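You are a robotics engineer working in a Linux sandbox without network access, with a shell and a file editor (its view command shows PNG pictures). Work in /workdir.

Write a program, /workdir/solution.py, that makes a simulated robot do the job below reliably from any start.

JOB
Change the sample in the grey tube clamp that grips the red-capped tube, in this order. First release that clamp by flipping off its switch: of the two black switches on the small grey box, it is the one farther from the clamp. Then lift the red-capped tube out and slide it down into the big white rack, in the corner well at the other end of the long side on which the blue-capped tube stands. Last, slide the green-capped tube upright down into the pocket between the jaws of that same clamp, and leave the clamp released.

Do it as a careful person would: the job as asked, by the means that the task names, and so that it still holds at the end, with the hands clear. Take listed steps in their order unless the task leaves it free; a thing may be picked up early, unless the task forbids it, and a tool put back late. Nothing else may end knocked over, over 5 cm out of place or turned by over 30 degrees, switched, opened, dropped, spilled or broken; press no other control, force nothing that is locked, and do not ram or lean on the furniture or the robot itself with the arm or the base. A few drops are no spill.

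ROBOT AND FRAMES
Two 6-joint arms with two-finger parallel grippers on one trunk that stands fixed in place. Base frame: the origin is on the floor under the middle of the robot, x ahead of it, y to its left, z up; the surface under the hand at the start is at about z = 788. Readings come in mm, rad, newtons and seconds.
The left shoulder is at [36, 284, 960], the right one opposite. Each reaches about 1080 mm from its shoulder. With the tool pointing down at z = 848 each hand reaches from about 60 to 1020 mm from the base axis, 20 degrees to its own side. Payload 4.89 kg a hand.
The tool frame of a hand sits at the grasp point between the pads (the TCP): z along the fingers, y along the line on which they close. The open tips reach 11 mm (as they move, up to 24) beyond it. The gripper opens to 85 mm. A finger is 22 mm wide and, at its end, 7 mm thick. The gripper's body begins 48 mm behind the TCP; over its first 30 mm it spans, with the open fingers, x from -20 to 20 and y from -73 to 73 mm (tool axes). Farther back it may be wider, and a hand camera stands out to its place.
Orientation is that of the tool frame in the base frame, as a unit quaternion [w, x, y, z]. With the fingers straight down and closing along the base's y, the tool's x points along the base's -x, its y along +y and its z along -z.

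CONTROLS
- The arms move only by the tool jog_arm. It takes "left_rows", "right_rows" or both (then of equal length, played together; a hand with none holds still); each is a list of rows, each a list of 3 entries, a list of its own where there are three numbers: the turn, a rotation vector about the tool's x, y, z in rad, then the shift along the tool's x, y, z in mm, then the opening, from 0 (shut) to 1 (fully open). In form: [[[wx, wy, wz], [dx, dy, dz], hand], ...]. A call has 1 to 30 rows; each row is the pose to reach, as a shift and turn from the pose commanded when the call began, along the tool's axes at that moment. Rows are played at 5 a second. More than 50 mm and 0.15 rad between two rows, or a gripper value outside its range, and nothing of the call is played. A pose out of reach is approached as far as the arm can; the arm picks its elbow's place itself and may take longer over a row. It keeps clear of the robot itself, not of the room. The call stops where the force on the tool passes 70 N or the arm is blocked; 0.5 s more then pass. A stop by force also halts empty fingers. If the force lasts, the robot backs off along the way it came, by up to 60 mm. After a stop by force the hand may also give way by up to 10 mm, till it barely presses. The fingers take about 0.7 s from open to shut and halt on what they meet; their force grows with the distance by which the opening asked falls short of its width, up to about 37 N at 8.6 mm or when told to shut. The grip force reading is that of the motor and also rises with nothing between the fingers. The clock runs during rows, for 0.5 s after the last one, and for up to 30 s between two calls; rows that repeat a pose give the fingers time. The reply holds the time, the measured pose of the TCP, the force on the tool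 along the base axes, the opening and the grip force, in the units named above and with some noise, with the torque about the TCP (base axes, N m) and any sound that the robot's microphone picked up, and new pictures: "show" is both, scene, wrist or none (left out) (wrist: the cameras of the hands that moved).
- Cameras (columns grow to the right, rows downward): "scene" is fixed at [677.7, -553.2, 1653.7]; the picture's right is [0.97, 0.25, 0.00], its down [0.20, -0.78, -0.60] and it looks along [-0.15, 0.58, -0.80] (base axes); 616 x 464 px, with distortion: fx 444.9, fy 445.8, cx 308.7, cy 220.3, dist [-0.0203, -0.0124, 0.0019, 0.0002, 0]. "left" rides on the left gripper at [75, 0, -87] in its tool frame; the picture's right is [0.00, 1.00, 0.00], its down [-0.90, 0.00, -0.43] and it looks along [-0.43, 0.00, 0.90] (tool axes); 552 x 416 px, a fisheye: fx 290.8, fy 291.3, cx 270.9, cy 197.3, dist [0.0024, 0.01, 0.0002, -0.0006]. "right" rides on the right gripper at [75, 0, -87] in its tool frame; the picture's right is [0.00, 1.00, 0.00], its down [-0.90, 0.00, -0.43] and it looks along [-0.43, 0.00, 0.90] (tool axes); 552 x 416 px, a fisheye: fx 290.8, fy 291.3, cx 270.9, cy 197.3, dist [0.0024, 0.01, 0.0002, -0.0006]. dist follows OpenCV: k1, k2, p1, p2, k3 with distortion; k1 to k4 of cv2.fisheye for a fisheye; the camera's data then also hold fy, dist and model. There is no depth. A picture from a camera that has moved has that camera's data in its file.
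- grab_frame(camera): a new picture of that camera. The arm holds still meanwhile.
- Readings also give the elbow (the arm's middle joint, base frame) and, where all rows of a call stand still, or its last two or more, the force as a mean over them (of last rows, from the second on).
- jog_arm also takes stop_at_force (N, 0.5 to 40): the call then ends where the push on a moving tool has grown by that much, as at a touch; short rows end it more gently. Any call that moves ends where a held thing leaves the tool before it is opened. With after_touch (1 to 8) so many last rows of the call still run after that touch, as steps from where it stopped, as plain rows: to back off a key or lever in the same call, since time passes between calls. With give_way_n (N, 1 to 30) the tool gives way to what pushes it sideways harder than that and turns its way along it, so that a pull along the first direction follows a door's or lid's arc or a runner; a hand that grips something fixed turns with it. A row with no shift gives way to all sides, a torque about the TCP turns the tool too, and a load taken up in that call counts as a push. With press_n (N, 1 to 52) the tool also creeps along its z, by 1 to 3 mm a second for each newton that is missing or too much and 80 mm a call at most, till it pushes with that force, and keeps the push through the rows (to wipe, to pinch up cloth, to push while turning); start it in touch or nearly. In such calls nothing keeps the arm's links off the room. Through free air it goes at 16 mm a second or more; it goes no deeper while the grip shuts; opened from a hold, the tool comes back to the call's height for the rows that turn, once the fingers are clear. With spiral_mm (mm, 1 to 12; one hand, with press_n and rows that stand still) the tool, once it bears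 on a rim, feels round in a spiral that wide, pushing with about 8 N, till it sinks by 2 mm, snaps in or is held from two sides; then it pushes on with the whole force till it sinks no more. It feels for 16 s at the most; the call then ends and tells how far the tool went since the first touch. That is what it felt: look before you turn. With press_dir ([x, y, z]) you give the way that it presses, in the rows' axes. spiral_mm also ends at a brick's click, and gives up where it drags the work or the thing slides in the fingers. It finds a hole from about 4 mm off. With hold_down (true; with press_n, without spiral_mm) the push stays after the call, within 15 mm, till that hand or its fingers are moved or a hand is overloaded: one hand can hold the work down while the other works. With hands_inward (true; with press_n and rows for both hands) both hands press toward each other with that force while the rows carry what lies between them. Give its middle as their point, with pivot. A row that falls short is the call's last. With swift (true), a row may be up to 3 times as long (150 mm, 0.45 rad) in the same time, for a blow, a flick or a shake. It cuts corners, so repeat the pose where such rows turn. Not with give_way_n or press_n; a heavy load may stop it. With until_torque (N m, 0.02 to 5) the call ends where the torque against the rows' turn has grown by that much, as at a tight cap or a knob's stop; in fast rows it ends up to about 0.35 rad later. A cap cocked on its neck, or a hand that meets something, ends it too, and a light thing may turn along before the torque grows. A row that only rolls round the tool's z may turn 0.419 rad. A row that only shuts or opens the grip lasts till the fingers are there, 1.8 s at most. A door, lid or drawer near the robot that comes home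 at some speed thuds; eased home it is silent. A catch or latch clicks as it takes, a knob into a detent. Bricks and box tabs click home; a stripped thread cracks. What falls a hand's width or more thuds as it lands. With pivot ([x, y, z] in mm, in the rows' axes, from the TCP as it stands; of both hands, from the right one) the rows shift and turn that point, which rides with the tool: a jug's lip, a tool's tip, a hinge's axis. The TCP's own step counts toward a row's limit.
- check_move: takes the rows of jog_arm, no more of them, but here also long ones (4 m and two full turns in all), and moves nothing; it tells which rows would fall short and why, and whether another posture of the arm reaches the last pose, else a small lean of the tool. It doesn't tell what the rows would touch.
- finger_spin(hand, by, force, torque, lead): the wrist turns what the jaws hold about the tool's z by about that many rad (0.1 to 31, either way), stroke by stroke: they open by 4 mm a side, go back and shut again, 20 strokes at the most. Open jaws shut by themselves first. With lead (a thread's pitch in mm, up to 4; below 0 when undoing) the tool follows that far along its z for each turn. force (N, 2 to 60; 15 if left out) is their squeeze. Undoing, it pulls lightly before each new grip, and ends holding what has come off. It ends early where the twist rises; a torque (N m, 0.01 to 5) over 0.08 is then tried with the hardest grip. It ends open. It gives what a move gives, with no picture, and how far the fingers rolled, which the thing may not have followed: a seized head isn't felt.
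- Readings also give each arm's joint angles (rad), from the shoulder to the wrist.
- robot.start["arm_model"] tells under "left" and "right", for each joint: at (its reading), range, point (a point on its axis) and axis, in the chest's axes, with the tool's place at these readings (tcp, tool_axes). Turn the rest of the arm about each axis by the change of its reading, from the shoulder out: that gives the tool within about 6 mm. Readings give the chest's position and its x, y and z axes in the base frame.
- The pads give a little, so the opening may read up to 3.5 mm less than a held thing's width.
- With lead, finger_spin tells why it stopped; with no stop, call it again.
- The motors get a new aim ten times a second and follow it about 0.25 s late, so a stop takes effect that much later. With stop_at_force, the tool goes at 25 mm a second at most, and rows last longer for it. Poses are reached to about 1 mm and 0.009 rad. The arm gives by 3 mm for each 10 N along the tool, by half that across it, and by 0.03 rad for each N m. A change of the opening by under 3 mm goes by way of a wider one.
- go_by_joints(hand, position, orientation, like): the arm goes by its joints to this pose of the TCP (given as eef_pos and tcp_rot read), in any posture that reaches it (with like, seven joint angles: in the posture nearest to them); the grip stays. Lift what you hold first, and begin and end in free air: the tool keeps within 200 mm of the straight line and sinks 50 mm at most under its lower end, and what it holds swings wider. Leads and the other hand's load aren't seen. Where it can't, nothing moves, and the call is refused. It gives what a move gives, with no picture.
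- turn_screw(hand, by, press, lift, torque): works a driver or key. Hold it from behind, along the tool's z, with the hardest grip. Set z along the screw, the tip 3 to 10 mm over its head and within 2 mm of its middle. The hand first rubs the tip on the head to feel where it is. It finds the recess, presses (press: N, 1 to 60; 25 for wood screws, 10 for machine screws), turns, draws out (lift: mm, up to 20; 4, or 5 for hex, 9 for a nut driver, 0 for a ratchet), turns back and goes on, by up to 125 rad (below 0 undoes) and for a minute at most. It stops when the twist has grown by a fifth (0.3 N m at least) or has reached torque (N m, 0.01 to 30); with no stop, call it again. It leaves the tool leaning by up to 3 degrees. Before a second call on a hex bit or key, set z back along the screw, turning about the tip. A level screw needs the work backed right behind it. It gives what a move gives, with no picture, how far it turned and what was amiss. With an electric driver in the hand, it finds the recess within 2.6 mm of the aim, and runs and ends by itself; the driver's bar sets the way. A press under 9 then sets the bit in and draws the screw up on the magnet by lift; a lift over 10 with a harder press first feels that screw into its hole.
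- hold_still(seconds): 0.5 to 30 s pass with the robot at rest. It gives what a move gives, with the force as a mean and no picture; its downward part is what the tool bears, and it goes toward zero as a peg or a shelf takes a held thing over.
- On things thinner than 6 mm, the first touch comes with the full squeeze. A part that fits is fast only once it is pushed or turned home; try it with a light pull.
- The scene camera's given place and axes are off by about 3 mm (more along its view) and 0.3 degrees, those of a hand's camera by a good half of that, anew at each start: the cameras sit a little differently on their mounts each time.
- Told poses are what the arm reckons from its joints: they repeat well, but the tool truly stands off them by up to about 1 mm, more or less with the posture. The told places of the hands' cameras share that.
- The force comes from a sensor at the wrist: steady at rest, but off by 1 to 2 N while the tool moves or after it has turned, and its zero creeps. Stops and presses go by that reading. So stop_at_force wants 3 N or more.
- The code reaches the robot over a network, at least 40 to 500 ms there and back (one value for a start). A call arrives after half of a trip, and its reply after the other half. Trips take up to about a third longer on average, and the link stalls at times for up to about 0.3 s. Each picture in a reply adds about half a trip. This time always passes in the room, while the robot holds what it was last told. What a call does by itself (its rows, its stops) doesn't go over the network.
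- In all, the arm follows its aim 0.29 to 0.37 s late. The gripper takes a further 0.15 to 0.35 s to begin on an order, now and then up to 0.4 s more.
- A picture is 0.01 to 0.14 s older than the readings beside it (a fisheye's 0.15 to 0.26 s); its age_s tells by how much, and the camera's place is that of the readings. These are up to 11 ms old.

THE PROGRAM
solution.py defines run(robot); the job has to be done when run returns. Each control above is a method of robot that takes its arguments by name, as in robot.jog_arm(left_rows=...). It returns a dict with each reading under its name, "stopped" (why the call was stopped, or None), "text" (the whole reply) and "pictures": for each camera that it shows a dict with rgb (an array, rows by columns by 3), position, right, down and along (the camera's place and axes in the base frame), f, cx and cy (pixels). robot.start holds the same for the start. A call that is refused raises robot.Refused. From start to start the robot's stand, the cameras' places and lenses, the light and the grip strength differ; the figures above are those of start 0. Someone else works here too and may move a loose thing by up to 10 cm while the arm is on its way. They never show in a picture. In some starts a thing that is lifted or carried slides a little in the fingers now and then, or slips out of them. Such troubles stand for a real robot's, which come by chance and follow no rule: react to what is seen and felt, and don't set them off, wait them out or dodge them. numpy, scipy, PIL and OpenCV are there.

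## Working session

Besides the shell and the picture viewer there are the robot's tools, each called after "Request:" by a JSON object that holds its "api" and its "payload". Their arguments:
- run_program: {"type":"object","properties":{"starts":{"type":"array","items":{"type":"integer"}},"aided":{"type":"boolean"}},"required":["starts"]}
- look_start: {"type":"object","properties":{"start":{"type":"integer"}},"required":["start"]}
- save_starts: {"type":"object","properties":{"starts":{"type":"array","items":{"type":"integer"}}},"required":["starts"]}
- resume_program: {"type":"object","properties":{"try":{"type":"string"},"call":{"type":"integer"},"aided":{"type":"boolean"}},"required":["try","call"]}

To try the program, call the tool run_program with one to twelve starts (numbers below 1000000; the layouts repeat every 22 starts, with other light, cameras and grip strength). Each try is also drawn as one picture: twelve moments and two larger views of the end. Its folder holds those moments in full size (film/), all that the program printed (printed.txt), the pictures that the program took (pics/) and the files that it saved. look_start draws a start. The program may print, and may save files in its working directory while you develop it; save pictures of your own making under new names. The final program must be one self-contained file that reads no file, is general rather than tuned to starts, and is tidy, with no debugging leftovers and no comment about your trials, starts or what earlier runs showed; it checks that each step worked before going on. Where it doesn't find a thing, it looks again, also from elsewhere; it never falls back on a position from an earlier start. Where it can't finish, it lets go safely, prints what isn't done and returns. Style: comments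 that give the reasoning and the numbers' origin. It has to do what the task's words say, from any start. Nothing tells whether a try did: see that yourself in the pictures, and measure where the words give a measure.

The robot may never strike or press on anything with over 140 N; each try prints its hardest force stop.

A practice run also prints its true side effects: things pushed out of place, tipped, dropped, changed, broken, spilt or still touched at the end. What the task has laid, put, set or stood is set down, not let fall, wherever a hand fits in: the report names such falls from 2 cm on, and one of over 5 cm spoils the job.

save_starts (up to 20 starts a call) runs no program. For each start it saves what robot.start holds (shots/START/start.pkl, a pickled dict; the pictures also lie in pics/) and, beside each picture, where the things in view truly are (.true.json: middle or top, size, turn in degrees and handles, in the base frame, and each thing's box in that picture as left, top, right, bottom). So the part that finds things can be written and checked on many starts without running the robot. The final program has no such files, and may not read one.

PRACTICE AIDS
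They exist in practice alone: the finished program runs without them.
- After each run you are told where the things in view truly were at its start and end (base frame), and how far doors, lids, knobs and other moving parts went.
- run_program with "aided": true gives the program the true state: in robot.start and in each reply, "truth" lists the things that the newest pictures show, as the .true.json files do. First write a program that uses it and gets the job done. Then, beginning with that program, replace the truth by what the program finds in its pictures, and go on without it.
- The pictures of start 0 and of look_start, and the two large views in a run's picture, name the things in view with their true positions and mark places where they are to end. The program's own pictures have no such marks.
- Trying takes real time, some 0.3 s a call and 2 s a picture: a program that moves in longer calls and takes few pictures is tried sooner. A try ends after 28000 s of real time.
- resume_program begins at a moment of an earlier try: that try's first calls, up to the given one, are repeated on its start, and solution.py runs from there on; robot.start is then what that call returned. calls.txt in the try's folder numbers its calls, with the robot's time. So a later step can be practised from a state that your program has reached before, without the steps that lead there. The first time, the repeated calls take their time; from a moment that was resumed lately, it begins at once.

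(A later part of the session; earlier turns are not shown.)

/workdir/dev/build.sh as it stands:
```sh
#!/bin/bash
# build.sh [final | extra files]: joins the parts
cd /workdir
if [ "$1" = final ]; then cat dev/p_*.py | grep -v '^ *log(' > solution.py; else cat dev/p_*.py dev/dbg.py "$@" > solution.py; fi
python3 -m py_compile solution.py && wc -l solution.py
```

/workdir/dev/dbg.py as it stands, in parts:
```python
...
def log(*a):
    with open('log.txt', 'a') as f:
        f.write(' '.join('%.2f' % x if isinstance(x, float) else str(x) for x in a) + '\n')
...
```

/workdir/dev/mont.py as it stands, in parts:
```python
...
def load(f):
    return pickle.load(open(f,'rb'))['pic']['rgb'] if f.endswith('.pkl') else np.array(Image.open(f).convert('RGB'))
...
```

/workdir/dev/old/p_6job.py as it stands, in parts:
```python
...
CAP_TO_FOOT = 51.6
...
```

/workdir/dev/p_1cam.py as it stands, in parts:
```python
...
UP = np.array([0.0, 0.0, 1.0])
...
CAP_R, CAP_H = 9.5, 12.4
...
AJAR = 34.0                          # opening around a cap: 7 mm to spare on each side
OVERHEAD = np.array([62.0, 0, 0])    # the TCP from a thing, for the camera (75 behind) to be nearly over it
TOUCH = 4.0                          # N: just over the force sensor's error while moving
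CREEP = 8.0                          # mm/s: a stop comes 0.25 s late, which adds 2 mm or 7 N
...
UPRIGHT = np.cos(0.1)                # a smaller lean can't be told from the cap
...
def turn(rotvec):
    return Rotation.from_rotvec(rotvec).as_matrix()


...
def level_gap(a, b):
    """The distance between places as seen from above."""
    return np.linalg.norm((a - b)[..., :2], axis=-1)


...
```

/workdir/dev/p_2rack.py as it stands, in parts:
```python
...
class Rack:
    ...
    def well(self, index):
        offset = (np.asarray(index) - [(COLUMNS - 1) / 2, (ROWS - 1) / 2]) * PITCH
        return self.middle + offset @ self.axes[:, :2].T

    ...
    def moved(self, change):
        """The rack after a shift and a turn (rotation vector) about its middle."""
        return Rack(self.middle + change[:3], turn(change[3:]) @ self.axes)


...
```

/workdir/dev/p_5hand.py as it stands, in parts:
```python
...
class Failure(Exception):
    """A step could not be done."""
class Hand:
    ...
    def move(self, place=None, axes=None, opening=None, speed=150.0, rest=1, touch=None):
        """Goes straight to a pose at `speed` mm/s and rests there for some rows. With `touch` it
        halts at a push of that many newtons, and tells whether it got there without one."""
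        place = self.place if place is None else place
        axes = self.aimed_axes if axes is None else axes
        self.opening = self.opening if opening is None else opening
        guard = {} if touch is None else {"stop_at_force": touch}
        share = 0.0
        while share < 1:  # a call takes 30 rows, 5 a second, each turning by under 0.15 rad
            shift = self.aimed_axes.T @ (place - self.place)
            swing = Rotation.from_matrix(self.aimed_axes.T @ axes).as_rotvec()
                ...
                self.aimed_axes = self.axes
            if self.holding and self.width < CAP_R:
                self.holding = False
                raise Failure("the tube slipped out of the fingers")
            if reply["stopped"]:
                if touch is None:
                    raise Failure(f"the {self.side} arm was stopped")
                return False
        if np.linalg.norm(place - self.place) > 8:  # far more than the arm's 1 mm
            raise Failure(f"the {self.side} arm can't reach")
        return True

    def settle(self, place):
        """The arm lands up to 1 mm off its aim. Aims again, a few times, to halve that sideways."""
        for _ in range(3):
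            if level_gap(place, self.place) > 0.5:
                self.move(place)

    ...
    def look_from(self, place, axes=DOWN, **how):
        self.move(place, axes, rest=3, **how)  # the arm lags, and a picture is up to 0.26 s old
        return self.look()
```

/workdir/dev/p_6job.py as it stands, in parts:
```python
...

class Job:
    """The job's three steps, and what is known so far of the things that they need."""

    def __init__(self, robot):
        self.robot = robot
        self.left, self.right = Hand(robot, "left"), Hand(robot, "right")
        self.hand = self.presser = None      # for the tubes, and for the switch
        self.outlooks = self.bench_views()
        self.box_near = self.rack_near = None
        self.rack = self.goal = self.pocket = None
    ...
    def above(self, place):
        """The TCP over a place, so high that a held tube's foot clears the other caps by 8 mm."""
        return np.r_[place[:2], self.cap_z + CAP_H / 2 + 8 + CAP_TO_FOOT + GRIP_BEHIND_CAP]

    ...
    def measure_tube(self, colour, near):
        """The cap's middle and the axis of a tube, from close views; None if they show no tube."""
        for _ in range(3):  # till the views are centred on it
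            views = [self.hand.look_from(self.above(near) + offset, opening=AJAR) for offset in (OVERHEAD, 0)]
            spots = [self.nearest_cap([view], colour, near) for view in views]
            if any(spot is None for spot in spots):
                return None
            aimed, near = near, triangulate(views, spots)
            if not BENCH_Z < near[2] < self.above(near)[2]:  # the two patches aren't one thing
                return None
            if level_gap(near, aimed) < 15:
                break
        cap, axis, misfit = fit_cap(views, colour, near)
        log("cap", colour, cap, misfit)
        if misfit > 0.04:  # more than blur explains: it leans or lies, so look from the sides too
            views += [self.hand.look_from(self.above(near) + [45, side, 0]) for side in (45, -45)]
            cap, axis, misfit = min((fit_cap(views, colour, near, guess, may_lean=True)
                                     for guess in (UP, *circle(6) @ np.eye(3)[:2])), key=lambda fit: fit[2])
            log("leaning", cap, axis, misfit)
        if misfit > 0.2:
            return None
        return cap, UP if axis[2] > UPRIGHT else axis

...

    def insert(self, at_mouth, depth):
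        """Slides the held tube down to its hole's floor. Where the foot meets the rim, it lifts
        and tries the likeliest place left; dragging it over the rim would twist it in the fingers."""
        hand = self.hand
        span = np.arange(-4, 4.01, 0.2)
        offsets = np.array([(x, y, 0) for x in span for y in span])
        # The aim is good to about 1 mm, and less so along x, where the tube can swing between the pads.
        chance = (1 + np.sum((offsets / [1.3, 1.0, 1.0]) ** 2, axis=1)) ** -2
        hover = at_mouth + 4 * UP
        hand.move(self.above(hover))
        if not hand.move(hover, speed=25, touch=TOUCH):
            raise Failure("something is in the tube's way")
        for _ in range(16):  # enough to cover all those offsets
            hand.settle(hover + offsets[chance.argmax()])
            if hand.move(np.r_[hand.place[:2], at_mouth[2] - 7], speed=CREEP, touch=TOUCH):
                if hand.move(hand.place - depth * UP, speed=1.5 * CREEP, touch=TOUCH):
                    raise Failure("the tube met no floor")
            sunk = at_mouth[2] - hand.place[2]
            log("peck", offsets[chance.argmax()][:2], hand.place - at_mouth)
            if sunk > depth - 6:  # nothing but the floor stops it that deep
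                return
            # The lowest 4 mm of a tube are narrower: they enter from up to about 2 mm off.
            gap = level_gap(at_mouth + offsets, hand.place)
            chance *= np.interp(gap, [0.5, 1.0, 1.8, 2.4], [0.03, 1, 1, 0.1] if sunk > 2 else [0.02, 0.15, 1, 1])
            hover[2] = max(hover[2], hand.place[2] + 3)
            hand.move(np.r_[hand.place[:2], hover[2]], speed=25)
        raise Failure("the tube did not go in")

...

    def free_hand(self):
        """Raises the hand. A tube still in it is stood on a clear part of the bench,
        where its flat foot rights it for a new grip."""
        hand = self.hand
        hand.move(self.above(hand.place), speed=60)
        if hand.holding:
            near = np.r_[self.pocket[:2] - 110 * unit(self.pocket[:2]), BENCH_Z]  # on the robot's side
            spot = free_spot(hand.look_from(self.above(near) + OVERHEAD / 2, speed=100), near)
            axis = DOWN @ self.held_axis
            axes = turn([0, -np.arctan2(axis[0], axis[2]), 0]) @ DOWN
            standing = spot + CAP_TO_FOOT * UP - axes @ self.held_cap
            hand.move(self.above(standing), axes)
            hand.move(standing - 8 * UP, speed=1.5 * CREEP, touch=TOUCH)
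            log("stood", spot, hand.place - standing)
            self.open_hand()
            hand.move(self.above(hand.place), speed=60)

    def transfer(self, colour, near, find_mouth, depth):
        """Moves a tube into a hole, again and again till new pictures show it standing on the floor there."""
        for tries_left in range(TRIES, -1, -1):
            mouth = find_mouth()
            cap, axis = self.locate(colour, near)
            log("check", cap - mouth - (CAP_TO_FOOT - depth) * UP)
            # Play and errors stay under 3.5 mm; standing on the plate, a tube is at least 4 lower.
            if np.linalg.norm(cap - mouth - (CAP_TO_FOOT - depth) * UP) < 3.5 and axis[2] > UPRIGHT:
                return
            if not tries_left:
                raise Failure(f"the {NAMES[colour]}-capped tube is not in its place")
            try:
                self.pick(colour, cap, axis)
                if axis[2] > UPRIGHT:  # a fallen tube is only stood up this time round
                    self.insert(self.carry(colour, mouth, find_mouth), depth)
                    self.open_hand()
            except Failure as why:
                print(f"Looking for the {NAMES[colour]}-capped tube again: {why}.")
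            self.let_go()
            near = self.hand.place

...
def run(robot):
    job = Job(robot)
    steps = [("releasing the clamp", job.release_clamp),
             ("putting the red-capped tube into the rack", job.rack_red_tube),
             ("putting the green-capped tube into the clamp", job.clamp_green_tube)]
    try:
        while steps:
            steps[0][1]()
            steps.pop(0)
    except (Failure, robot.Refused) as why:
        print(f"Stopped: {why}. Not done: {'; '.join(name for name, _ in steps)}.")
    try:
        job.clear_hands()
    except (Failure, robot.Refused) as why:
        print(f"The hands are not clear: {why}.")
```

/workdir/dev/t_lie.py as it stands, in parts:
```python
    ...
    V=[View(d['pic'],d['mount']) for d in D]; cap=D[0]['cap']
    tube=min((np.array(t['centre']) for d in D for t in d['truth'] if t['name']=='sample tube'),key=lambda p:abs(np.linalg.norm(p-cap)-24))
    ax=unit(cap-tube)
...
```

```bash
cd /workdir; for d in runs/014_start*; do echo $d; grep -v "^  \." $d/log.txt | tr -s ' ' | sed 's/\[ /[/g' | tr '\n' ';'; echo; done
```

```text
runs/014_start14
survey 0.87 [504. 184.5 826. ] [759.49 -106.93 840. ];rack 93 [764.28 -103.46 841.39];calib [-0.2 1.62 0.39] 0.08 along 0.76 [0.25 -0. 0.34];rack 90 [765.56 -103.87 840.96];cap 0 [688.04 -311.69 863.63] 0.01;box 0.82 [510.5 189.5 826. ] [-1. 0. 0.];mark 0.93;mark 0.95;switch [506.9 211.3 826. ] [504.1 210.9 826. ] True;rack 88 [765.89 -103.49 841.14];cap 0 [688. -311.62 857.92] 0.01;check [4.7 -79.11 0.71];grip [-0. -0.28 0.38] 18.30;carried [0.04 -0.74 0.81] slide 0.74;peck [0. 0.] [0.06 -0.75 -34.95];rack 88 [765.91 -104.08 841.07];cap 0 [683.35 -233.67 858.42] 0.01;check [0.03 -0.56 1.21];pocket [0.7 0.2 0. ] 0.98;cap 1 [753.54 -115.62 858.6 ] 0.01;check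 [65.15 195.97 2.04];grip [0.06 -0.38 0.3 ] 19.10;carried [0. 0. 0.] slide -0.25;peck [0. 0.] [0.55 -0.41 -16.61];cap 1 [688.73 -311.54 857.98] 0.01;check [0.34 0.04 1.42];
runs/014_start22
survey 0.90 [559.5 187.5 826. ] [810.59 -92.62 840. ];rack 91 [813.8 -103.91 844.33];calib [-0.17 1.34 0.44] 0.09 along 3.74 [-0.19 -0. 0.2 ];rack 88 [815.76 -103.91 840.81];cap 0 [738.42 -311.71 862.2 ] 0.01;box 0.84 [560. 188. 826.] [-1. 0. 0.];mark 0.94;mark 0.94;switch [555.4 209.8 826. ] [553. 209.6 826. ] True;rack 88 [815.84 -103.89 840.96];cap 0 [738.16 -311.7 857.22] 0.01;check [4.24 -78.36 -0.46];grip [0.24 -0.5 -0.12] 18.50;carried [-0.73 0.42 0.16] slide -0.29;peck [0. 0.] [0.07 -0.07 -34.53];rack 88 [815.63 -104.01 840.88];cap 0 [733.64 -232.61 857.56] 0.01;check [0.01 0.81 -0.23];pocket [0.3 -0.4 0. ] 1.00;cap 1 [803.68 -115.41 858.71] 0.01;check [65.11 196.5 2.3 ];grip [-0.38 0.21 -0.21] 19.20;carried [0. 0. 0.] slide -0.06;peck [0. 0.] [-0.09 0.11 -16.94];cap 1 [738.33 -312.35 857.38] 0.01;check [-0.23 -0.43 0.97];
runs/014_start23
survey 0.91 [513. 231. 826.] [762.63 -59.21 840. ];rack 96 [767.13 -56.07 835.46];calib [1.78 -1.92 -0.52] 0.08 along -4.91 [0.01 0. 0.33];rack 90 [765.35 -54.39 840.29];cap 0 [688.14 -262.15 862.11] 0.01;box 0.82 [512. 240.5 826. ] [-1. 0. 0.];mark 0.91;mark 0.89;switch [506.8 261.7 826. ] [504.2 261.1 826. ] True;rack 92 [765.62 -54.48 840.08];cap 0 [687.93 -261.99 856.2 ] 0.01;check [4.95 -78.51 -0.36];grip [-0.03 -0.01 0.2 ] 18.30;carried [-0.29 0. 0.39] slide 1.07;peck [0. 0.] [0.34 0.08 -35.72];rack 92 [765.43 -54.18 840.16];cap 0 [682.91 -183.37 857.34] 0.01;check [0.09 -0.16 0.71];pocket [-0.1 0.1 0. ] 0.98;cap 1 [753.66 -65.87 856.85] 0.01;check [65.57 196.22 0.96];grip [0.24 0.07 -0.65] 19.20;carried [0. 0. 0.] slide 0.16;peck [0.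 0.] [0.07 -0. -18.1 ];cap 1 [688.13 -262.18 856.6 ] 0.01;check [0.03 -0.08 0.71];
```

```bash
cd /workdir && python3 - <<'EOF'
s=open('dev/p_6job.py').read()
old=s[s.index("            # Play and errors stay under"):s.index("                return\n            if not tries_left")]
s=s.replace(old,'''            seated = mouth + (CAP_TO_FOOT - depth) * UP  # the limits are twice the play and errors
            if level_gap(cap, seated) < 3 and abs(cap[2] - seated[2]) < 4 and axis[2] > UPRIGHT:
''')
open('dev/p_6job.py','w').write(s)
EOF
cat > dev/x_fault.py <<'EOF'

# ---- fault injection (dev only); PLAN maps the start's hand position to a dict of faults
import inspect
_Job = Job
class Job(_Job):
    def __init__(s, robot):
        s.f = dict(PLAN[tuple(round(v) for v in robot.start["right_eef_pos"])]); log("FAULTS", s.f)
        if s.f.get("blank"):
            robot.start = dict(robot.start, pictures={k: dict(p, rgb=np.full_like(p["rgb"], 90)) for k, p in robot.start["pictures"].items()})
        super().__init__(robot)
        jog = robot.jog_arm; s.colour = None
        def jog_arm(**kw):
            where = [f.function for f in inspect.stack()]; c = "rg"[s.colour or 0]
            if "carry" in where and "drop" + c in s.f:
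                fr = s.f.pop("drop" + c); rows = kw["right_rows"]; k = int(fr * (len(rows) - 3))
                rows = rows + rows[-1:] * 4
                kw["right_rows"] = [[a, b, 0.3 if k <= i < k + 4 else 0] for i, (a, b, _) in enumerate(rows)]
            if "pick" in where and s.hand.holding and "slide" + c in s.f:
                dz, dx, pitch = s.f.pop("slide" + c); R = turn([0, pitch, 0]); Z = [0, 0, 0]
                sh = (np.array([dx, 0, 14 - dz]) - R @ [0, 0, 14]).tolist()
                jog(right_rows=[[Z, Z, .4]] * 4 + [[[0, pitch, 0], sh, .4]] * 4 + [[[0, pitch, 0], sh, 0]] * 6)
                up = R.T @ [0, 0, -(65. - dz)]
                return jog(right_rows=[[Z, (up * k / 10).tolist(), 0] for k in range(1, 11)] + [[[0, -pitch, 0], up.tolist(), 0]] * 3)
            return jog(**kw)
        robot.jog_arm = jog_arm
    def pick(s, colour, *a):
        s.colour = colour; return super().pick(colour, *a)
    def carry(s, colour, mouth, find):
        if colour == 0 and "rack" in s.f:
            d = np.array(s.f.pop("rack"), float); s.rack = s.rack.moved(d); s.rack_near = s.rack.middle; mouth = s.rack.well(s.goal)
        return super().carry(colour, mouth, find)
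    def flip_switch(s):
        if "box" in s.f: s.box_near = s.box_near + s.f.pop("box")
        return super().flip_switch()
    def calibrate(s):
        if "near" in s.f: s.rack_near = s.rack_near + s.f.pop("near")
        return super().calibrate()
print = log
EOF
cat > dev/plan.py <<'EOF'
import sys,pickle,subprocess
plan=eval(sys.argv[1])
P={tuple(round(v) for v in pickle.load(open(f'/workdir/shots/{n}/start.pkl','rb'))['right_eef_pos']):f for n,f in plan.items()}
open('/tmp/x_plan.py','w').write(f'\nPLAN = {P!r}\n')
subprocess.run(['/workdir/dev/build.sh','/tmp/x_plan.py','dev/x_fault.py'])
EOF
cat > dev/show.sh <<'EOF'
#!/bin/bash
# show.sh RUN [pattern to drop]: compact logs
for d in /workdir/runs/$1_start*; do echo "== $(basename $d)"; grep -v "^  \." $d/log.txt | grep -vE "^(${2:-mark|calib|switch|pocket|check|grip})" | sed -E 's/(\.[0-9])[0-9]+/\1/g' | tr -s ' ' | sed 's/\[ /[/g; s/ \]/]/g' | tr '\n' ';'; echo; done
EOF
chmod +x dev/show.sh
python3 dev/plan.py "{0:dict(dropr=0.0,dropg=0.2), 1:dict(blank=1,box=[60,80,0],slider=(5,0,0),slideg=(3,1,0.07)), 2:dict(near=[90,-40,0],rack=[60,70,0,0,0,0.2],dropg=0.0), 5:dict(rack=[47,23.5,0,0,0,0],slideg=(0,0,-0.16))}"
```

```text
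993 solution.py
```

Request:
{"api": "run_program", "payload": {"starts": [0,1,2,5], "aided": true}}

```text
start 0: the program ran to its end; ended at 232 s after 118 calls; force stops 0; side effects: none; picture: runs/015_start0/film.png
truly, at the start (base frame, mm): tube clamp switch middle [561.0, 211.0, 824.0], turned to 24.0 degrees (shut 0.0, open 24.0); sample tube middle [737.0, -311.0, 837.0], turned -108.0 degrees; rack well A12 top [732.0, -233.0, 805.0], turned -90.0 degrees; sample tube middle [803.0, -115.0, 833.0], turned -90.0 degrees; tube clamp pocket top [738.0, -312.0, 804.0], turned -90.0 degrees; side clamp switch middle [559.0, 169.0, 824.0], turned to -0.0 degrees (shut 0.0, open 24.0); warmer switch middle [632.0, 295.0, 837.0], turned to -0.0 degrees (shut 0.0, open 24.0); warmer dial middle [633.0, 349.0, 845.0], turned to -0.0 degrees (shut 0.0, open 180.0); blue tube rack middle [525.0, 340.0, 804.0], turned -90.0 degrees; block warmer middle [687.0, 324.0, 830.0], turned -90.0 degrees; tube cap middle [732.0, 26.0, 857.0], turned -90.0 degrees; mixer switch middle [628.0, 435.0, 831.0], turned to -0.0 degrees (shut 0.0, open 24.0); mixer cup middle [703.0, 465.0, 884.0], slid to -0.0 (shut 0.0, open 4.0); small beaker middle [525.0, 460.0, 816.0], turned -90.0 degrees; mixer speed dial middle [629.0, 487.0, 839.0], turned to 90.0 degrees (shut 0.0, open 180.0); tube cap middle [737.0, -311.0, 861.0], turned -108.0 degrees
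truly, at the end (base frame, mm): tube clamp switch middle [559.0, 211.0, 824.0], turned to -0.0 degrees (shut 0.0, open 24.0); sample tube middle [752.0, -256.0, 809.0], turned -92.0 degrees; rack well A12 top [733.0, -233.0, 805.0], turned -90.0 degrees; sample tube middle [803.0, -115.0, 833.0], turned -90.0 degrees; tube clamp pocket top [738.0, -312.0, 804.0], turned -90.0 degrees; clamp jaw middle [749.0, -296.0, 837.0], slid to -0.0 (shut 0.0, open 7.0); clamp jaw middle [749.0, -327.0, 837.0], slid to -0.0 (shut 0.0, open 7.0); tube cap middle [728.0, -257.0, 810.0], turned -92.0 degrees; tube cap middle [803.0, -115.0, 857.0], turned -90.0 degrees; large well block middle [761.0, -440.0, 808.0], turned -90.0 degrees; fresh tip middle [775.0, -529.0, 878.0], turned -90.0 degrees; fresh tip middle [766.0, -529.0, 878.0], turned -90.0 degrees; side clamp jaw middle [945.0, -322.0, 831.0], slid to -0.0 (shut 0.0, open 7.0); fresh tip middle [757.0, -529.0, 878.0], turned -90.0 degrees; fresh tip middle [748.0, -529.0, 878.0], turned -90.0 degrees; fresh tip middle [739.0, -529.0, 878.0], turned -90.0 degrees
truly, parts that move: tube clamp switch turns from 0 (shut) to 24 (open) degrees: 24 at the start, -0 to 24 on the way, -0 at the end; side clamp switch turns from 0 (shut) to 24 (open) degrees: -0 at the start, -0 to -0 on the way, -0 at the end; warmer switch turns from 0 (shut) to 24 (open) degrees: -0 at the start, -0 to -0 on the way, -0 at the end; warmer dial turns from 0 (shut) to 180 (open) degrees: -0 at the start, -0 to -0 on the way, -0 at the end; mixer switch turns from 0 (shut) to 24 (open) degrees: -0 at the start, -0 to -0 on the way, -0 at the end; mixer cup slides from 0 (shut) to 4 (open) mm: -0 at the start, -0 to -0 on the way, -0 at the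 end; mixer speed dial turns from 0 (shut) to 180 (open) degrees: 90 at the start, 90 to 90 on the way, 90 at the end; clamp jaw slides from 0 (shut) to 7 (open) mm: 4.5 at the start, -0 to 4.7 on the way, -0 at the end

start 1: the program ran to its end; ended at 347 s after 183 calls; force stops 0; side effects: none; picture: runs/015_start1/film.png
truly, at the start (base frame, mm): tube clamp switch middle [511.0, 261.0, 824.0], turned to 24.0 degrees (shut 0.0, open 24.0); sample tube middle [687.0, -262.0, 837.0], turned -108.0 degrees; rack well A12 top [682.0, -183.0, 805.0], turned -90.0 degrees; sample tube middle [753.0, -65.0, 833.0], turned -90.0 degrees; tube clamp pocket top [688.0, -262.0, 804.0], turned -90.0 degrees; side clamp switch middle [509.0, 219.0, 824.0], turned to -0.0 degrees (shut 0.0, open 24.0); warmer switch middle [582.0, 345.0, 837.0], turned to -0.0 degrees (shut 0.0, open 24.0); tube cap middle [687.0, -262.0, 861.0], turned -108.0 degrees; warmer dial middle [583.0, 399.0, 845.0], turned to -0.0 degrees (shut 0.0, open 180.0); clamp jaw middle [699.0, -250.0, 837.0], slid to 4.4 (shut 0.0, open 7.0); block warmer middle [637.0, 373.0, 830.0], turned -90.0 degrees; clamp jaw middle [699.0, -273.0, 837.0], slid to 4.5 (shut 0.0, open 7.0); tube cap middle [683.0, 76.0, 857.0], turned -90.0 degrees; blue tube rack middle [475.0, 390.0, 804.0], turned -90.0 degrees; mixer cup middle [653.0, 515.0, 884.0], slid to -0.0 (shut 0.0, open 4.0); block warmer plug middle [833.0, 350.0, 893.0], turned -90.0 degrees
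truly, at the end (base frame, mm): tube clamp switch middle [509.0, 261.0, 824.0], turned to -0.0 degrees (shut 0.0, open 24.0); sample tube middle [682.0, -183.0, 833.0], turned -108.0 degrees; rack well A12 top [682.0, -183.0, 805.0], turned -90.0 degrees; sample tube middle [688.0, -262.0, 832.0], turned -90.0 degrees; tube clamp pocket top [688.0, -262.0, 804.0], turned -90.0 degrees; tube cap middle [688.0, -262.0, 856.0], turned -90.0 degrees; tube cap middle [682.0, -183.0, 857.0], turned -108.0 degrees; clamp jaw middle [699.0, -246.0, 837.0], slid to -0.0 (shut 0.0, open 7.0); clamp jaw middle [699.0, -277.0, 837.0], slid to -0.0 (shut 0.0, open 7.0); fresh tip middle [689.0, -479.0, 878.0], turned -90.0 degrees; fresh tip middle [680.0, -479.0, 878.0], turned -90.0 degrees; fresh tip middle [698.0, -479.0, 878.0], turned -90.0 degrees; fresh tip middle [707.0, -479.0, 878.0], turned -90.0 degrees; fresh tip middle [716.0, -479.0, 878.0], turned -90.0 degrees; large well block middle [711.0, -390.0, 808.0], turned -90.0 degrees; fresh tip middle [725.0, -479.0, 878.0], turned -90.0 degrees
truly, parts that move: tube clamp switch turns from 0 (shut) to 24 (open) degrees: 24 at the start, -0 to 24 on the way, -0 at the end; side clamp switch turns from 0 (shut) to 24 (open) degrees: -0 at the start, -0 to -0 on the way, -0 at the end; warmer switch turns from 0 (shut) to 24 (open) degrees: -0 at the start, -0 to -0 on the way, -0 at the end; warmer dial turns from 0 (shut) to 180 (open) degrees: -0 at the start, -0 to -0 on the way, -0 at the end; clamp jaw slides from 0 (shut) to 7 (open) mm: 4.4 at the start, -0 to 4.7 on the way, -0 at the end; mixer cup slides from 0 (shut) to 4 (open) mm: -0 at the start, -0 to -0 on the way, -0 at the end; side clamp jaw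 slides from 0 (shut) to 7 (open) mm: -0 at the start, -0 to -0 on the way, -0 at the end; mixer switch turns from 0 (shut) to 24 (open) degrees: -0 at the start, -0 to -0 on the way, -0 at the end

start 2: the program ran to its end; ended at 324 s after 146 calls; force stops 0; side effects: none; picture: runs/015_start2/film.png
truly, at the start (base frame, mm): tube clamp switch middle [511.0, 211.0, 824.0], turned to 24.0 degrees (shut 0.0, open 24.0); sample tube middle [687.0, -311.0, 837.0], turned -108.0 degrees; rack well A12 top [682.0, -233.0, 805.0], turned -90.0 degrees; sample tube middle [753.0, -115.0, 833.0], turned -90.0 degrees; tube clamp pocket top [688.0, -312.0, 804.0], turned -90.0 degrees; tube cap middle [687.0, -311.0, 861.0], turned -108.0 degrees; side clamp switch middle [509.0, 169.0, 824.0], turned to -0.0 degrees (shut 0.0, open 24.0); fresh tip middle [680.0, -529.0, 878.0], turned -90.0 degrees; warmer switch middle [582.0, 295.0, 837.0], turned to -0.0 degrees (shut 0.0, open 24.0); clamp jaw middle [699.0, -323.0, 837.0], slid to 4.5 (shut 0.0, open 7.0); fresh tip middle [689.0, -529.0, 878.0], turned -90.0 degrees; fresh tip middle [680.0, -538.0, 878.0], turned -90.0 degrees; clamp jaw middle [699.0, -300.0, 837.0], slid to 4.5 (shut 0.0, open 7.0); fresh tip middle [689.0, -538.0, 878.0], turned -90.0 degrees; fresh tip middle [698.0, -529.0, 878.0], turned -90.0 degrees; fresh tip middle [680.0, -547.0, 878.0], turned -90.0 degrees
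truly, at the end (base frame, mm): tube clamp switch middle [509.0, 211.0, 824.0], turned to -0.0 degrees (shut 0.0, open 24.0); sample tube middle [683.0, -233.0, 833.0], turned -108.0 degrees; rack well A12 top [683.0, -233.0, 805.0], turned -90.0 degrees; sample tube middle [688.0, -312.0, 832.0], turned 81.0 degrees; tube clamp pocket top [688.0, -312.0, 804.0], turned -90.0 degrees; tube cap middle [688.0, -312.0, 856.0], turned 81.0 degrees; tube cap middle [683.0, -233.0, 857.0], turned -108.0 degrees; clamp jaw middle [699.0, -327.0, 837.0], slid to -0.0 (shut 0.0, open 7.0); clamp jaw middle [699.0, -296.0, 837.0], slid to -0.0 (shut 0.0, open 7.0); fresh tip middle [689.0, -529.0, 878.0], turned -90.0 degrees; fresh tip middle [680.0, -529.0, 878.0], turned -90.0 degrees; fresh tip middle [698.0, -529.0, 878.0], turned -90.0 degrees; fresh tip middle [707.0, -529.0, 878.0], turned -90.0 degrees; fresh tip middle [716.0, -529.0, 878.0], turned -90.0 degrees; large well block middle [711.0, -440.0, 808.0], turned -90.0 degrees; fresh tip middle [725.0, -529.0, 878.0], turned -90.0 degrees
truly, parts that move: tube clamp switch turns from 0 (shut) to 24 (open) degrees: 24 at the start, -0 to 24 on the way, -0 at the end; side clamp switch turns from 0 (shut) to 24 (open) degrees: -0 at the start, -0 to -0 on the way, -0 at the end; warmer switch turns from 0 (shut) to 24 (open) degrees: -0 at the start, -0 to -0 on the way, -0 at the end; clamp jaw slides from 0 (shut) to 7 (open) mm: 4.5 at the start, -0 to 4.7 on the way, -0 at the end; side clamp jaw slides from 0 (shut) to 7 (open) mm: -0 at the start, -0 to -0 on the way, -0 at the end; warmer dial turns from 0 (shut) to 180 (open) degrees: -0 at the start, -0 to -0 on the way, -0 at the end

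start 5: the program ran to its end; ended at 184 s after 98 calls; force stops 0; side effects: none; picture: runs/015_start5/film.png
truly, at the start (base frame, mm): tube clamp switch middle [511.0, 211.0, 824.0], turned to 24.0 degrees (shut 0.0, open 24.0); sample tube middle [687.0, -312.0, 837.0], turned -108.0 degrees; rack well A12 top [682.0, -233.0, 805.0], turned -90.0 degrees; sample tube middle [753.0, -115.0, 833.0], turned -90.0 degrees; tube clamp pocket top [688.0, -312.0, 804.0], turned -90.0 degrees; side clamp switch middle [509.0, 169.0, 824.0], turned to -0.0 degrees (shut 0.0, open 24.0); tube cap middle [682.0, 26.0, 857.0], turned -90.0 degrees; tube cap middle [687.0, -312.0, 861.0], turned -108.0 degrees; sample tube middle [682.0, 26.0, 833.0], turned -90.0 degrees; warmer switch middle [582.0, 295.0, 837.0], turned to -0.0 degrees (shut 0.0, open 24.0); fresh tip middle [680.0, -529.0, 878.0], turned -90.0 degrees; narrow tube rack middle [650.0, -31.0, 820.0], turned -90.0 degrees; clamp jaw middle [699.0, -323.0, 837.0], slid to 4.4 (shut 0.0, open 7.0); fresh tip middle [680.0, -538.0, 878.0], turned -90.0 degrees; fresh tip middle [689.0, -529.0, 878.0], turned -90.0 degrees; clamp jaw middle [699.0, -300.0, 837.0], slid to 4.5 (shut 0.0, open 7.0)
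truly, at the end (base frame, mm): tube clamp switch middle [509.0, 211.0, 824.0], turned to -0.0 degrees (shut 0.0, open 24.0); sample tube middle [683.0, -232.0, 833.0], turned -108.0 degrees; rack well A12 top [683.0, -233.0, 805.0], turned -90.0 degrees; sample tube middle [542.0, -257.0, 816.0], turned -90.0 degrees; tube clamp pocket top [688.0, -312.0, 804.0], turned -90.0 degrees; tube cap middle [542.0, -257.0, 840.0], turned -90.0 degrees; tube cap middle [683.0, -232.0, 857.0], turned -108.0 degrees; clamp jaw middle [699.0, -296.0, 837.0], slid to 0.0 (shut 0.0, open 7.0); clamp jaw middle [699.0, -327.0, 837.0], slid to -0.0 (shut 0.0, open 7.0); side clamp switch middle [509.0, 169.0, 824.0], turned to -0.0 degrees (shut 0.0, open 24.0); tube cap middle [683.0, 26.0, 857.0], turned -90.0 degrees; sample tube middle [683.0, 26.0, 833.0], turned -90.0 degrees; warmer switch middle [582.0, 295.0, 837.0], turned to -0.0 degrees (shut 0.0, open 24.0); narrow tube rack middle [650.0, -31.0, 820.0], turned -90.0 degrees; warmer dial middle [583.0, 349.0, 845.0], turned to -0.0 degrees (shut 0.0, open 180.0); big tube rack middle [765.0, -101.0, 820.0], turned -90.0 degrees
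truly, parts that move: tube clamp switch turns from 0 (shut) to 24 (open) degrees: 24 at the start, -0 to 24 on the way, -0 at the end; side clamp switch turns from 0 (shut) to 24 (open) degrees: -0 at the start, -0 to -0 on the way, -0 at the end; warmer switch turns from 0 (shut) to 24 (open) degrees: -0 at the start, -0 to -0 on the way, -0 at the end; clamp jaw slides from 0 (shut) to 7 (open) mm: 4.4 at the start, -0 to 4.5 on the way, -0 at the end; side clamp jaw slides from 0 (shut) to 7 (open) mm: -0 at the start, -0 to -0 on the way, -0 at the end; warmer dial turns from 0 (shut) to 180 (open) degrees: -0 at the start, -0 to -0 on the way, -0 at the end
```

```bash
cd /workdir && dev/show.sh 015
```

```text
== 015_start0
FAULTS {'dropr': 0.0, 'dropg': 0.2};survey 0.9 [556.5 181.5 826.] [818.2 -106.3 840.];rack 88 [813.8 -103.7 838.4];rack 88 [813.8 -103.5 840.1];cap 0 [736.8 -311.4 862.2] 0.0;box 0.8 [563. 188. 826.] [-1. 0. 0.];rack 90 [814.2 -103.5 840.2];cap 0 [736.9 -311.4 856.7] 0.0;Looking for the red-capped tube again: the tube slipped out of the fingers.;rack 90 [814.2 -103.7 840.2];cap 0 [728.4 -257.3 808.1] 0.1;leaning [727.7 -257.4 811.8] [-1. -0.0 -0.0] 0.0;Looking for the red-capped tube again: something is in the fingers' way.;rack 90 [814.1 -103.6 840.3];cap 0 [728.2 -257.3 808.2] 0.1;leaning [727.6 -257.4 811.1] [-1. -0.0 -0.0] 0.0;Looking for the red-capped tube again: something is in the fingers' way.;rack 90 [814.1 -103.6 840.4];cap 0 [728.3 -257.2 807.9] 0.1;leaning [727.5 -257.4 811.3] [-1. -0.0 -0.0] 0.0;Looking for the red-capped tube again: something is in the fingers' way.;rack 90 [814.2 -103.5 840.5];cap 0 [728.4 -257.3 807.4] 0.1;leaning [727.5 -257.3 811.4] [-1. -0.0 -0.0] 0.0;Looking for the red-capped tube again: something is in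 the fingers' way.;rack 90 [814.5 -103.7 840.6];cap 0 [728.5 -257.1 806.7] 0.1;leaning [727.6 -257.3 810.4] [-1. -0.0 -0.0] 0.0;Looking for the red-capped tube again: something is in the fingers' way.;rack 90 [814.3 -103.6 840.3];cap 0 [728.6 -257.4 807.0] 0.1;leaning [727.7 -257.4 811.2] [-1. -0.0 -0.0] 0.0;Stopped: the red-capped tube is not in its place. Not done: putting the red-capped tube into the rack; putting the green-capped tube into the clamp.;
== 015_start1
FAULTS {'blank': 1, 'box': [60, 80, 0], 'slider': (5, 0, 0), 'slideg': (3, 1, 0.0)};survey 0.7 [309. 552. 826.] None;survey 0.9 [510. 240. 826.] [761.9 -50.6 840.];rack 92 [764.4 -53.9 840.6];rack 89 [765.2 -54.9 840.5];cap 0 [687.8 -262.7 862.8] 0.0;box 0.6 [501.5 388. 826.] [1. 0. 0.];survey 0.8 [510. 240. 826.] [765.2 -54.9 840.5];box 0.8 [510.5 240.5 826.] [-1. 0. 0.];rack 88 [765.1 -55.0 840.8];cap 0 [688.0 -262.6 857.3] 0.0;carried [-0.6 0.5 -0.0] slide 4.3;peck [0. 0.] [0.4 0.1 -3.8];peck [-0.6 0.] [-0.3 0.4 -34.1];rack 88 [765.2 -54.9 840.6];cap 0 [682.6 -184.0 857.6] 0.0;cap 1 [753.3 -66.4 858.3] 0.0;carried [0. 0. 0.] slide -0.2;peck [0. 0.] [0.0 0.7 3.2];peck [-0.2 -0.6] [0.1 -0.3 3.3];peck [-1.6 0.] [-0.9 -0.4 3.3];peck [1.8 0.2] [2.0 -0.2 3.5];peck [-1.6 1.2] [-1.7 0.8 2.9];peck [1. -1.6] [0.6 -1.4 3.8];peck [1.6 1.4] [1.7 0.9 3.4];peck [-2.6 -0.8] [-2.8 -0.1 -1.1];peck [-1. -2.] [-0.6 -2.2 3.8];peck [-0.6 2.4] [-0.3 2.0 3.3];peck [-2.2 -1.8] [-2.4 -1.5 3.7];peck [2.4 -2.] [2.6 -2.3 3.9];peck [3.6 0.8] [4.0 0.9 3.5];peck [1.4 2.6] [1.0 2.3 3.4];peck [3.8 -0.8] [3.8 -0.4 3.5];peck [-3.4 1.6] [-3.1 1.8 -0.7];Looking for the green-capped tube again: the tube did not go in.;stood [540.1 -212.4 788.] [0.1 -0.2 4.2];cap 1 [544.8 -213.4 841.2] 0.0;carried [0. 0. 0.] slide 0.1;peck [0. 0.] [-0.6 -0.5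 -3.4];peck [0.2 0.] [0.7 -0.0 -17.4];cap 1 [688.2 -263.3 856.1] 0.0;
== 015_start2
FAULTS {'near': [90, -40, 0], 'rack': [60, 70, 0, 0, 0, 0.2], 'dropg': 0.0};survey 0.8 [511.5 184.5 826.] [762.3 -109.9 840.];rack 48 None;rack 82 None;rack 97 [763.8 -107.8 842.7];rack 90 [765.6 -103.9 842.0];cap 0 [688.4 -311.9 864.1] 0.0;box 0.8 [509. 191. 826.] [-1. 0. 0.];rack 89 [765.6 -104.1 842.0];cap 0 [688.5 -312.0 858.0] 0.0;Looking for the red-capped tube again: the right arm can't reach.;stood [543.3 -263.5 788.] [0.5 -0.0 2.3];rack 63 None;rack 85 None;rack 97 [765.6 -104.4 842.0];cap 0 [543.4 -256.8 842.5] 0.0;carried [0.2 0.0 0.3] slide 0.1;peck [0. 0.] [0.5 0.3 -34.4];rack 88 [765.6 -103.9 842.0];cap 0 [684.0 -233.2 859.5] 0.0;cap 1 [753.6 -115.7 858.5] 0.0;Looking for the green-capped tube again: the tube slipped out of the fingers.;cap 1 [753.0 -187.3 847.7] 0.2;leaning [753. -187.0 849.4] [0.2 -0.9 -0.] 0.0;stood [543.3 -269.5 788.] [0.6 0.3 0.7];cap 1 [545.5 -269.3 842.5] 0.0;carried [0. 0. 0.] slide -0.1;peck [0. 0.] [0.2 0.0 -16.8];cap 1 [688.6 -312.1 858.4] 0.0;
== 015_start5
FAULTS {'rack': [47, 23.5, 0, 0, 0, 0], 'slideg': (0, 0, -0.1)};survey 0.8 [519. 193.5 826.] [770.0 -101.4 840.];rack 88 [767.0 -106.8 838.5];rack 90 [765.2 -102.7 841.5];cap 0 [687.4 -310.6 864.1] 0.0;box 0.8 [509. 189.5 826.] [-1. 0. 0.];rack 92 [765.5 -102.9 841.5];cap 0 [687.7 -310.2 858.0] 0.0;carried [-0.3 0.1 0.4] slide 0.9;peck [0. 0.] [-0.0 -0.2 -35.1];rack 68 None;rack 92 [765.5 -102.9 841.5];cap 0 [729.7 -209.4 859.] 0.0;carried [-0.5 0.2 0.4] slide 0.0;peck [0. 0.] [0.0 -0.3 -34.7];rack 92 [765.3 -103. 841.5];cap 0 [682.9 -231.6 858.2] 0.0;cap 1 [753.5 -114.5 858.4] 0.0;Stopped: row 5 steps farther than a row can; nothing moved. Not done: putting the green-capped tube into the clamp.;stood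 [542.2 -243.3 788.] [0.0 -0.0 1.4];
```

```bash
cd /workdir && f() { sed "s/'sample tube'/T/g; s/' cap'/C/g; s/'tube'/T/g; s/\.0,/,/g; s/\.0\]/]/g; s/stopped in row/st/; s/(right hand)//" | tr -s ' ' | cut -c1-200; }; grep -B4 -A12 "can't reach" runs/015_start2/log.txt | f; echo; tail -7 runs/015_start5/log.txt | f; echo; grep -m1 -B3 -A2 "fingers' way" runs/015_start0/log.txt | f; grep -m1 -B2 "slipped" runs/015_start0/log.txt | f
```

```text
 . 40 r 98.70 [ 688.1 -312.1 937.8] F [0.4, -0.1, -0.6] w 18.40 44.30 [(T, [688, -312, 898], 0), (C, [688, -312, 921], 0)]
 . 41 r 101.80 [ 770.3 -176.8 938.7] F [-0.2, 0.2, -0.3] w 18.40 44.00 [(T, [770, -177, 899], 0), (C, [770, -177, 922], 0)]
 . 42 grab_frame 
 . 43 r 104.80 [860.6 -40.5 975.1] F [0, -0.6, 0.2] w 18.40 44.10 ['right hand out of reach, approached as far as the arm can: row 6 (row 6: joint 3 at its end (1 is at the shoulder); short by 9.0 mm 
Looking for the red-capped tube again: the right arm can't reach.
 . 44 r 106.80 [861.1 -41.2 938.3] F [0.4, -0.2, 0] w 18.40 43.50 [(T, [861, -41, 898], 0), (C, [861, -41, 922], 0)]
 . 45 r 111.80 [ 619.1 -265.7 937.5] F [-0.2, 0, 0.4] w 18.40 43.70 [(T, [619, -265, 897], 0), (C, [619, -266, 921], 0)]
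 . 46 grab_frame 
 . 47 r 114.10 [ 542.9 -263.5 938. ] F [0.2, -0.2, -0.6] w 18.40 43.60 [(T, [543, -264, 898], 0), (C, [543, -264, 921], 0)]
 . 48 r 121.00 [ 543.2 -263.5 869.8] F [0.2, 0, 0.7] w 18.40 43.80 [(T, [543, -264, 830], 0), (C, [543, -264, 853], 0)]
 . 49 r 123.60 [ 543.5 -263.6 856. ] F [0.1, 0.4, 0.7] w 18.40 44.20 ['st 9 : F'] [(T, [543, -263, 816], 0), (C, [543, -264, 840], 0)]
stood [ 543.3 -263.56 788. ] [ 0.51 -0.04 2.36]
 . 50 r 125.40 [ 543.3 -262.7 856. ] F [0.4, 0.2, 0.1] w 34.40 0.10 [(T, [543, -256, 816], 0), (C, [543, -256, 840], 0)]
 . 51 r 127.90 [ 542.8 -262.9 938. ] F [-0.3, 0, -0.1] w 34.40 0.10 
 . 52 r 131.90 [860.5 -39.1 977.3] F [0, -0.5, -0.6] w 85.10 0.00 ['right hand out of reach, approached as far as the arm can: row 14 (row 14: joint 3 at its end (1 is at the shoulder); short by 7.0 m
 . 53 grab_frame 
rack 63 None

 . 93 r 169.20 [ 542.5 -244.2 937.5] F [-0.2, -0.5, -0.2] w 19.50 41.90 [(T, [542, -244, 898], 1), (C, [542, -244, 922], 1)]
 . 94 r 176.00 [ 542.8 -243. 870. ] F [0.2, 0.2, 0.5] w 19.50 41.80 [(T, [542, -243, 830], 1), (C, [542, -243, 854], 1)]
 . 95 r 178.30 [ 542.6 -243.4 855.6] F [-0.3, 0.1, 0.9] w 19.50 42.10 ['st 9 : F'] [(T, [542, -244, 816], 1), (C, [542, -243, 840], 1)]
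stood [ 542.23 -243.38 788. ] [ 0.02 -0.02 1.46]
 . 96 r 180.00 [ 542.6 -243.4 855.6] F [-0.4, 0, -0.1] w 33.90 0.10 [(T, [542, -252, 817], 5), (C, [542, -250, 840], 5)]
 . 97 r 182.40 [ 542.2 -243.4 937.4] F [0.1, -0.4, -1] w 33.90 0.00 
 . 98 r 184.10 [ 542.3 -243.5 1048.6] F [-0.1, 0.6, -0.7] w 33.90 0.10 

check [ -4.45 -24.36 -45.08]
 . 53 r 110.70 [ 717.8 -257.3 937.2] F [-0.2, -0.4, 1.7] w 33.70 0.10 
 . 54 r 114.90 [ 718.1 -257.8 863.9] F [0.4, 0.4, 0.4] w 33.70 0.10 ['st 18 : F'] [(C, [728, -257, 810], 88)]
Looking for the red-capped tube again: something is in the fingers' way.
 . 55 r 117.20 [ 718.2 -257.6 936.8] F [0.3, 0.2, -0.6] w 33.70 0.10 
 . 56 r 120.00 [ 854.2 -104.3 975.5] F [-0.6, 0.3, -1.9] w 85.20 0.00 
 . 36 r 83.80 [ 736.6 -311.1 936.1] F [-0.3, -0.2, -0.1] w 18.40 36.90 [(T, [737, -311, 897], 0), (C, [737, -311, 921], 0)]
 . 37 r 87.50 [ 731.3 -233. 937.6] F [0.2, 0, 0] w 0.00 29.70 
Looking for the red-capped tube again: the tube slipped out of the fingers.
```

```bash
cd /workdir && python3 - <<'EOF'
def sub(path, pairs):
    s=open(path).read()
    for a,b in pairs:
        assert s.count(a)==1,(path,a)
        s=s.replace(a,b)
    open(path,'w').write(s)
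sub('dev/p_5hand.py',[('''        if np.linalg.norm(place - self.place) > 8:  # far more than the arm's 1 mm
            raise Failure(f"the {self.side} arm can't reach")
''',''),
('''"""Goes straight to a pose at `speed` mm/s and rests there for some rows. With `touch` it
        halts at a push of that many newtons, and tells whether it got there without one."""''',
'''"""Goes straight to a pose, or as near as the arm reaches, at `speed` mm/s, and rests for some
        rows. With `touch` it halts at a push of that many newtons. Tells whether the way was free."""''')])
s=open('dev/p_6job.py').read()
a=s.index("    def insert(self"); b=s.index("    def free_hand")
s=s[:a]+'''    def insert(self, at_mouth, depth):
        """Slides the held tube down to its hole's floor. Where the foot meets the rim, it lifts
        and tries the likeliest place left; dragging it over the rim would twist it in the fingers."""
        hand, misses = self.hand, []
        hand.move(self.above(at_mouth))
        if not hand.move(at_mouth + 8 * UP, speed=25, touch=TOUCH):
            raise Failure("something is in the tube's way")
        while len(misses) < 16:  # about enough to cover the whole search area
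            hand.settle(at_mouth + likeliest_offset(misses) + 6 * UP)
            if hand.move(np.r_[hand.place[:2], at_mouth[2] - 7], speed=CREEP, touch=TOUCH):  # it is well in
                if hand.move(hand.place - depth * UP, speed=1.5 * CREEP, touch=TOUCH):
                    raise Failure("the tube met no floor")
            log("peck", hand.place - at_mouth)
            if at_mouth[2] - hand.place[2] > depth - 6:  # nothing but the floor stops it that deep
                return
            misses.append(hand.place - at_mouth)
            hand.move(np.r_[hand.place[:2], max(at_mouth[2], hand.place[2]) + 6], speed=25)
        raise Failure("the tube did not go in")

    def open_hand(self):
        """Opens just a little at first, so that the fingers still fence the tube in as the squeeze ends."""
        self.hand.holding = False
        for opening in (2 * CAP_R + 2.5, AJAR):
            self.hand.move(opening=opening, rest=2)

'''+s[b:]
s=s.replace('''class Job:
''','''def likeliest_offset(misses):
    """Where a hole's mouth most likely is, from the first aim, given the offsets at which the foot stuck."""
    span = np.arange(-5, 5.01, 0.2)
    offsets = np.array([(x, y, 0) for x in span for y in span])
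    # The aim is good to about 1 mm, and less so along x, where the tube can swing between the pads.
    chance = (1 + np.sum((offsets / [1.6, 1.0, 1.0]) ** 2, axis=1)) ** -2
    rim = max([0.0] + [miss[2] for miss in misses])
    for miss in misses:
        # The lowest 4 mm of a tube are narrower and enter from up to 2 mm off: such a miss was near.
        odds = [0.03, 1, 1, 0.03] if miss[2] < rim - 2 else [0.01, 0.05, 1, 1]
        chance *= np.interp(level_gap(offsets, miss), [0.6, 1.2, 1.8, 2.6], odds)
    return offsets[chance.argmax()] + rim * UP


class Job:
''')
open('dev/p_6job.py','w').write(s)
sub('dev/p_6job.py',[('''            views = [self.hand.look_from(self.above(near) + offset, opening=AJAR) for offset in (OVERHEAD, 0)]
''','''            views = [self.hand.look_from(self.above(near) + OVERHEAD, opening=AJAR)]
            views.append(self.hand.look_from(self.hand.place - OVERHEAD))
'''),
('''    except (Failure, robot.Refused) as why:
        print(f"Stopped:''','''    except Exception as why:  # whatever it was, a held tube still has to be set down
        print(f"Stopped:''')])
sub('dev/x_fault.py',[('''jog(right_rows=[[Z, Z, .4]] * 4 +''','''jog(right_rows=[[Z, Z, .4]] * 4 + [[[0, pitch / 2, 0], sh, .4]] +'''),
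('''for k in range(1, 11)] + [[[0, -pitch, 0]''','''for k in range(1, 11)] + [[[0, -pitch / 2, 0], up.tolist(), 0]] + [[[0, -pitch, 0]''')])
EOF
cat > /tmp/sim.py <<'EOF'
import glob
def log(*a): pass
exec(''.join(open(f).read() for f in sorted(glob.glob('/workdir/dev/p_*.py'))))
rng=np.random.default_rng(0)
for sx,sy,dz in ((.5,.5,0),(1,1,0),(2.5,.7,0),(2.5,.7,3),(1,1,-1.5)):
    N=[]
    for t in range(300):
        e=rng.normal(0,[sx,sy]); R=turn([0,0,rng.uniform(0,2)])[:2,:2]; o=rng.uniform(0,1,2)
        land=lambda a:R@(np.round(R.T@a+o)-o)+rng.normal(0,.12,2)
        aim=np.zeros(2); p=land(aim); M=[]
        while len(M)<16:
            w=likeliest_offset(M)[:2]
            for _ in range(3):
                if np.linalg.norm(w-p)>.5: aim=aim+w-p; p=land(aim)
            d=np.linalg.norm(p-e)
            if d<.75: break
            M.append(np.r_[p,dz-3.7*(d<1.7)])
        N.append(len(M))
    N=np.array(N); print(sx,sy,dz,'mean %.1f p90 %d fail %.3f'%(N.mean(),np.percentile(N,90),(N>=16).mean()))
EOF
python3 /tmp/sim.py
```

```text
0.5 0.5 0 mean 1.0 p90 3 fail 0.000
1 1 0 mean 2.4 p90 5 fail 0.003
2.5 0.7 0 mean 3.8 p90 8 fail 0.020
2.5 0.7 3 mean 4.0 p90 10 fail 0.023
1 1 -1.5 mean 2.3 p90 5 fail 0.000
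```

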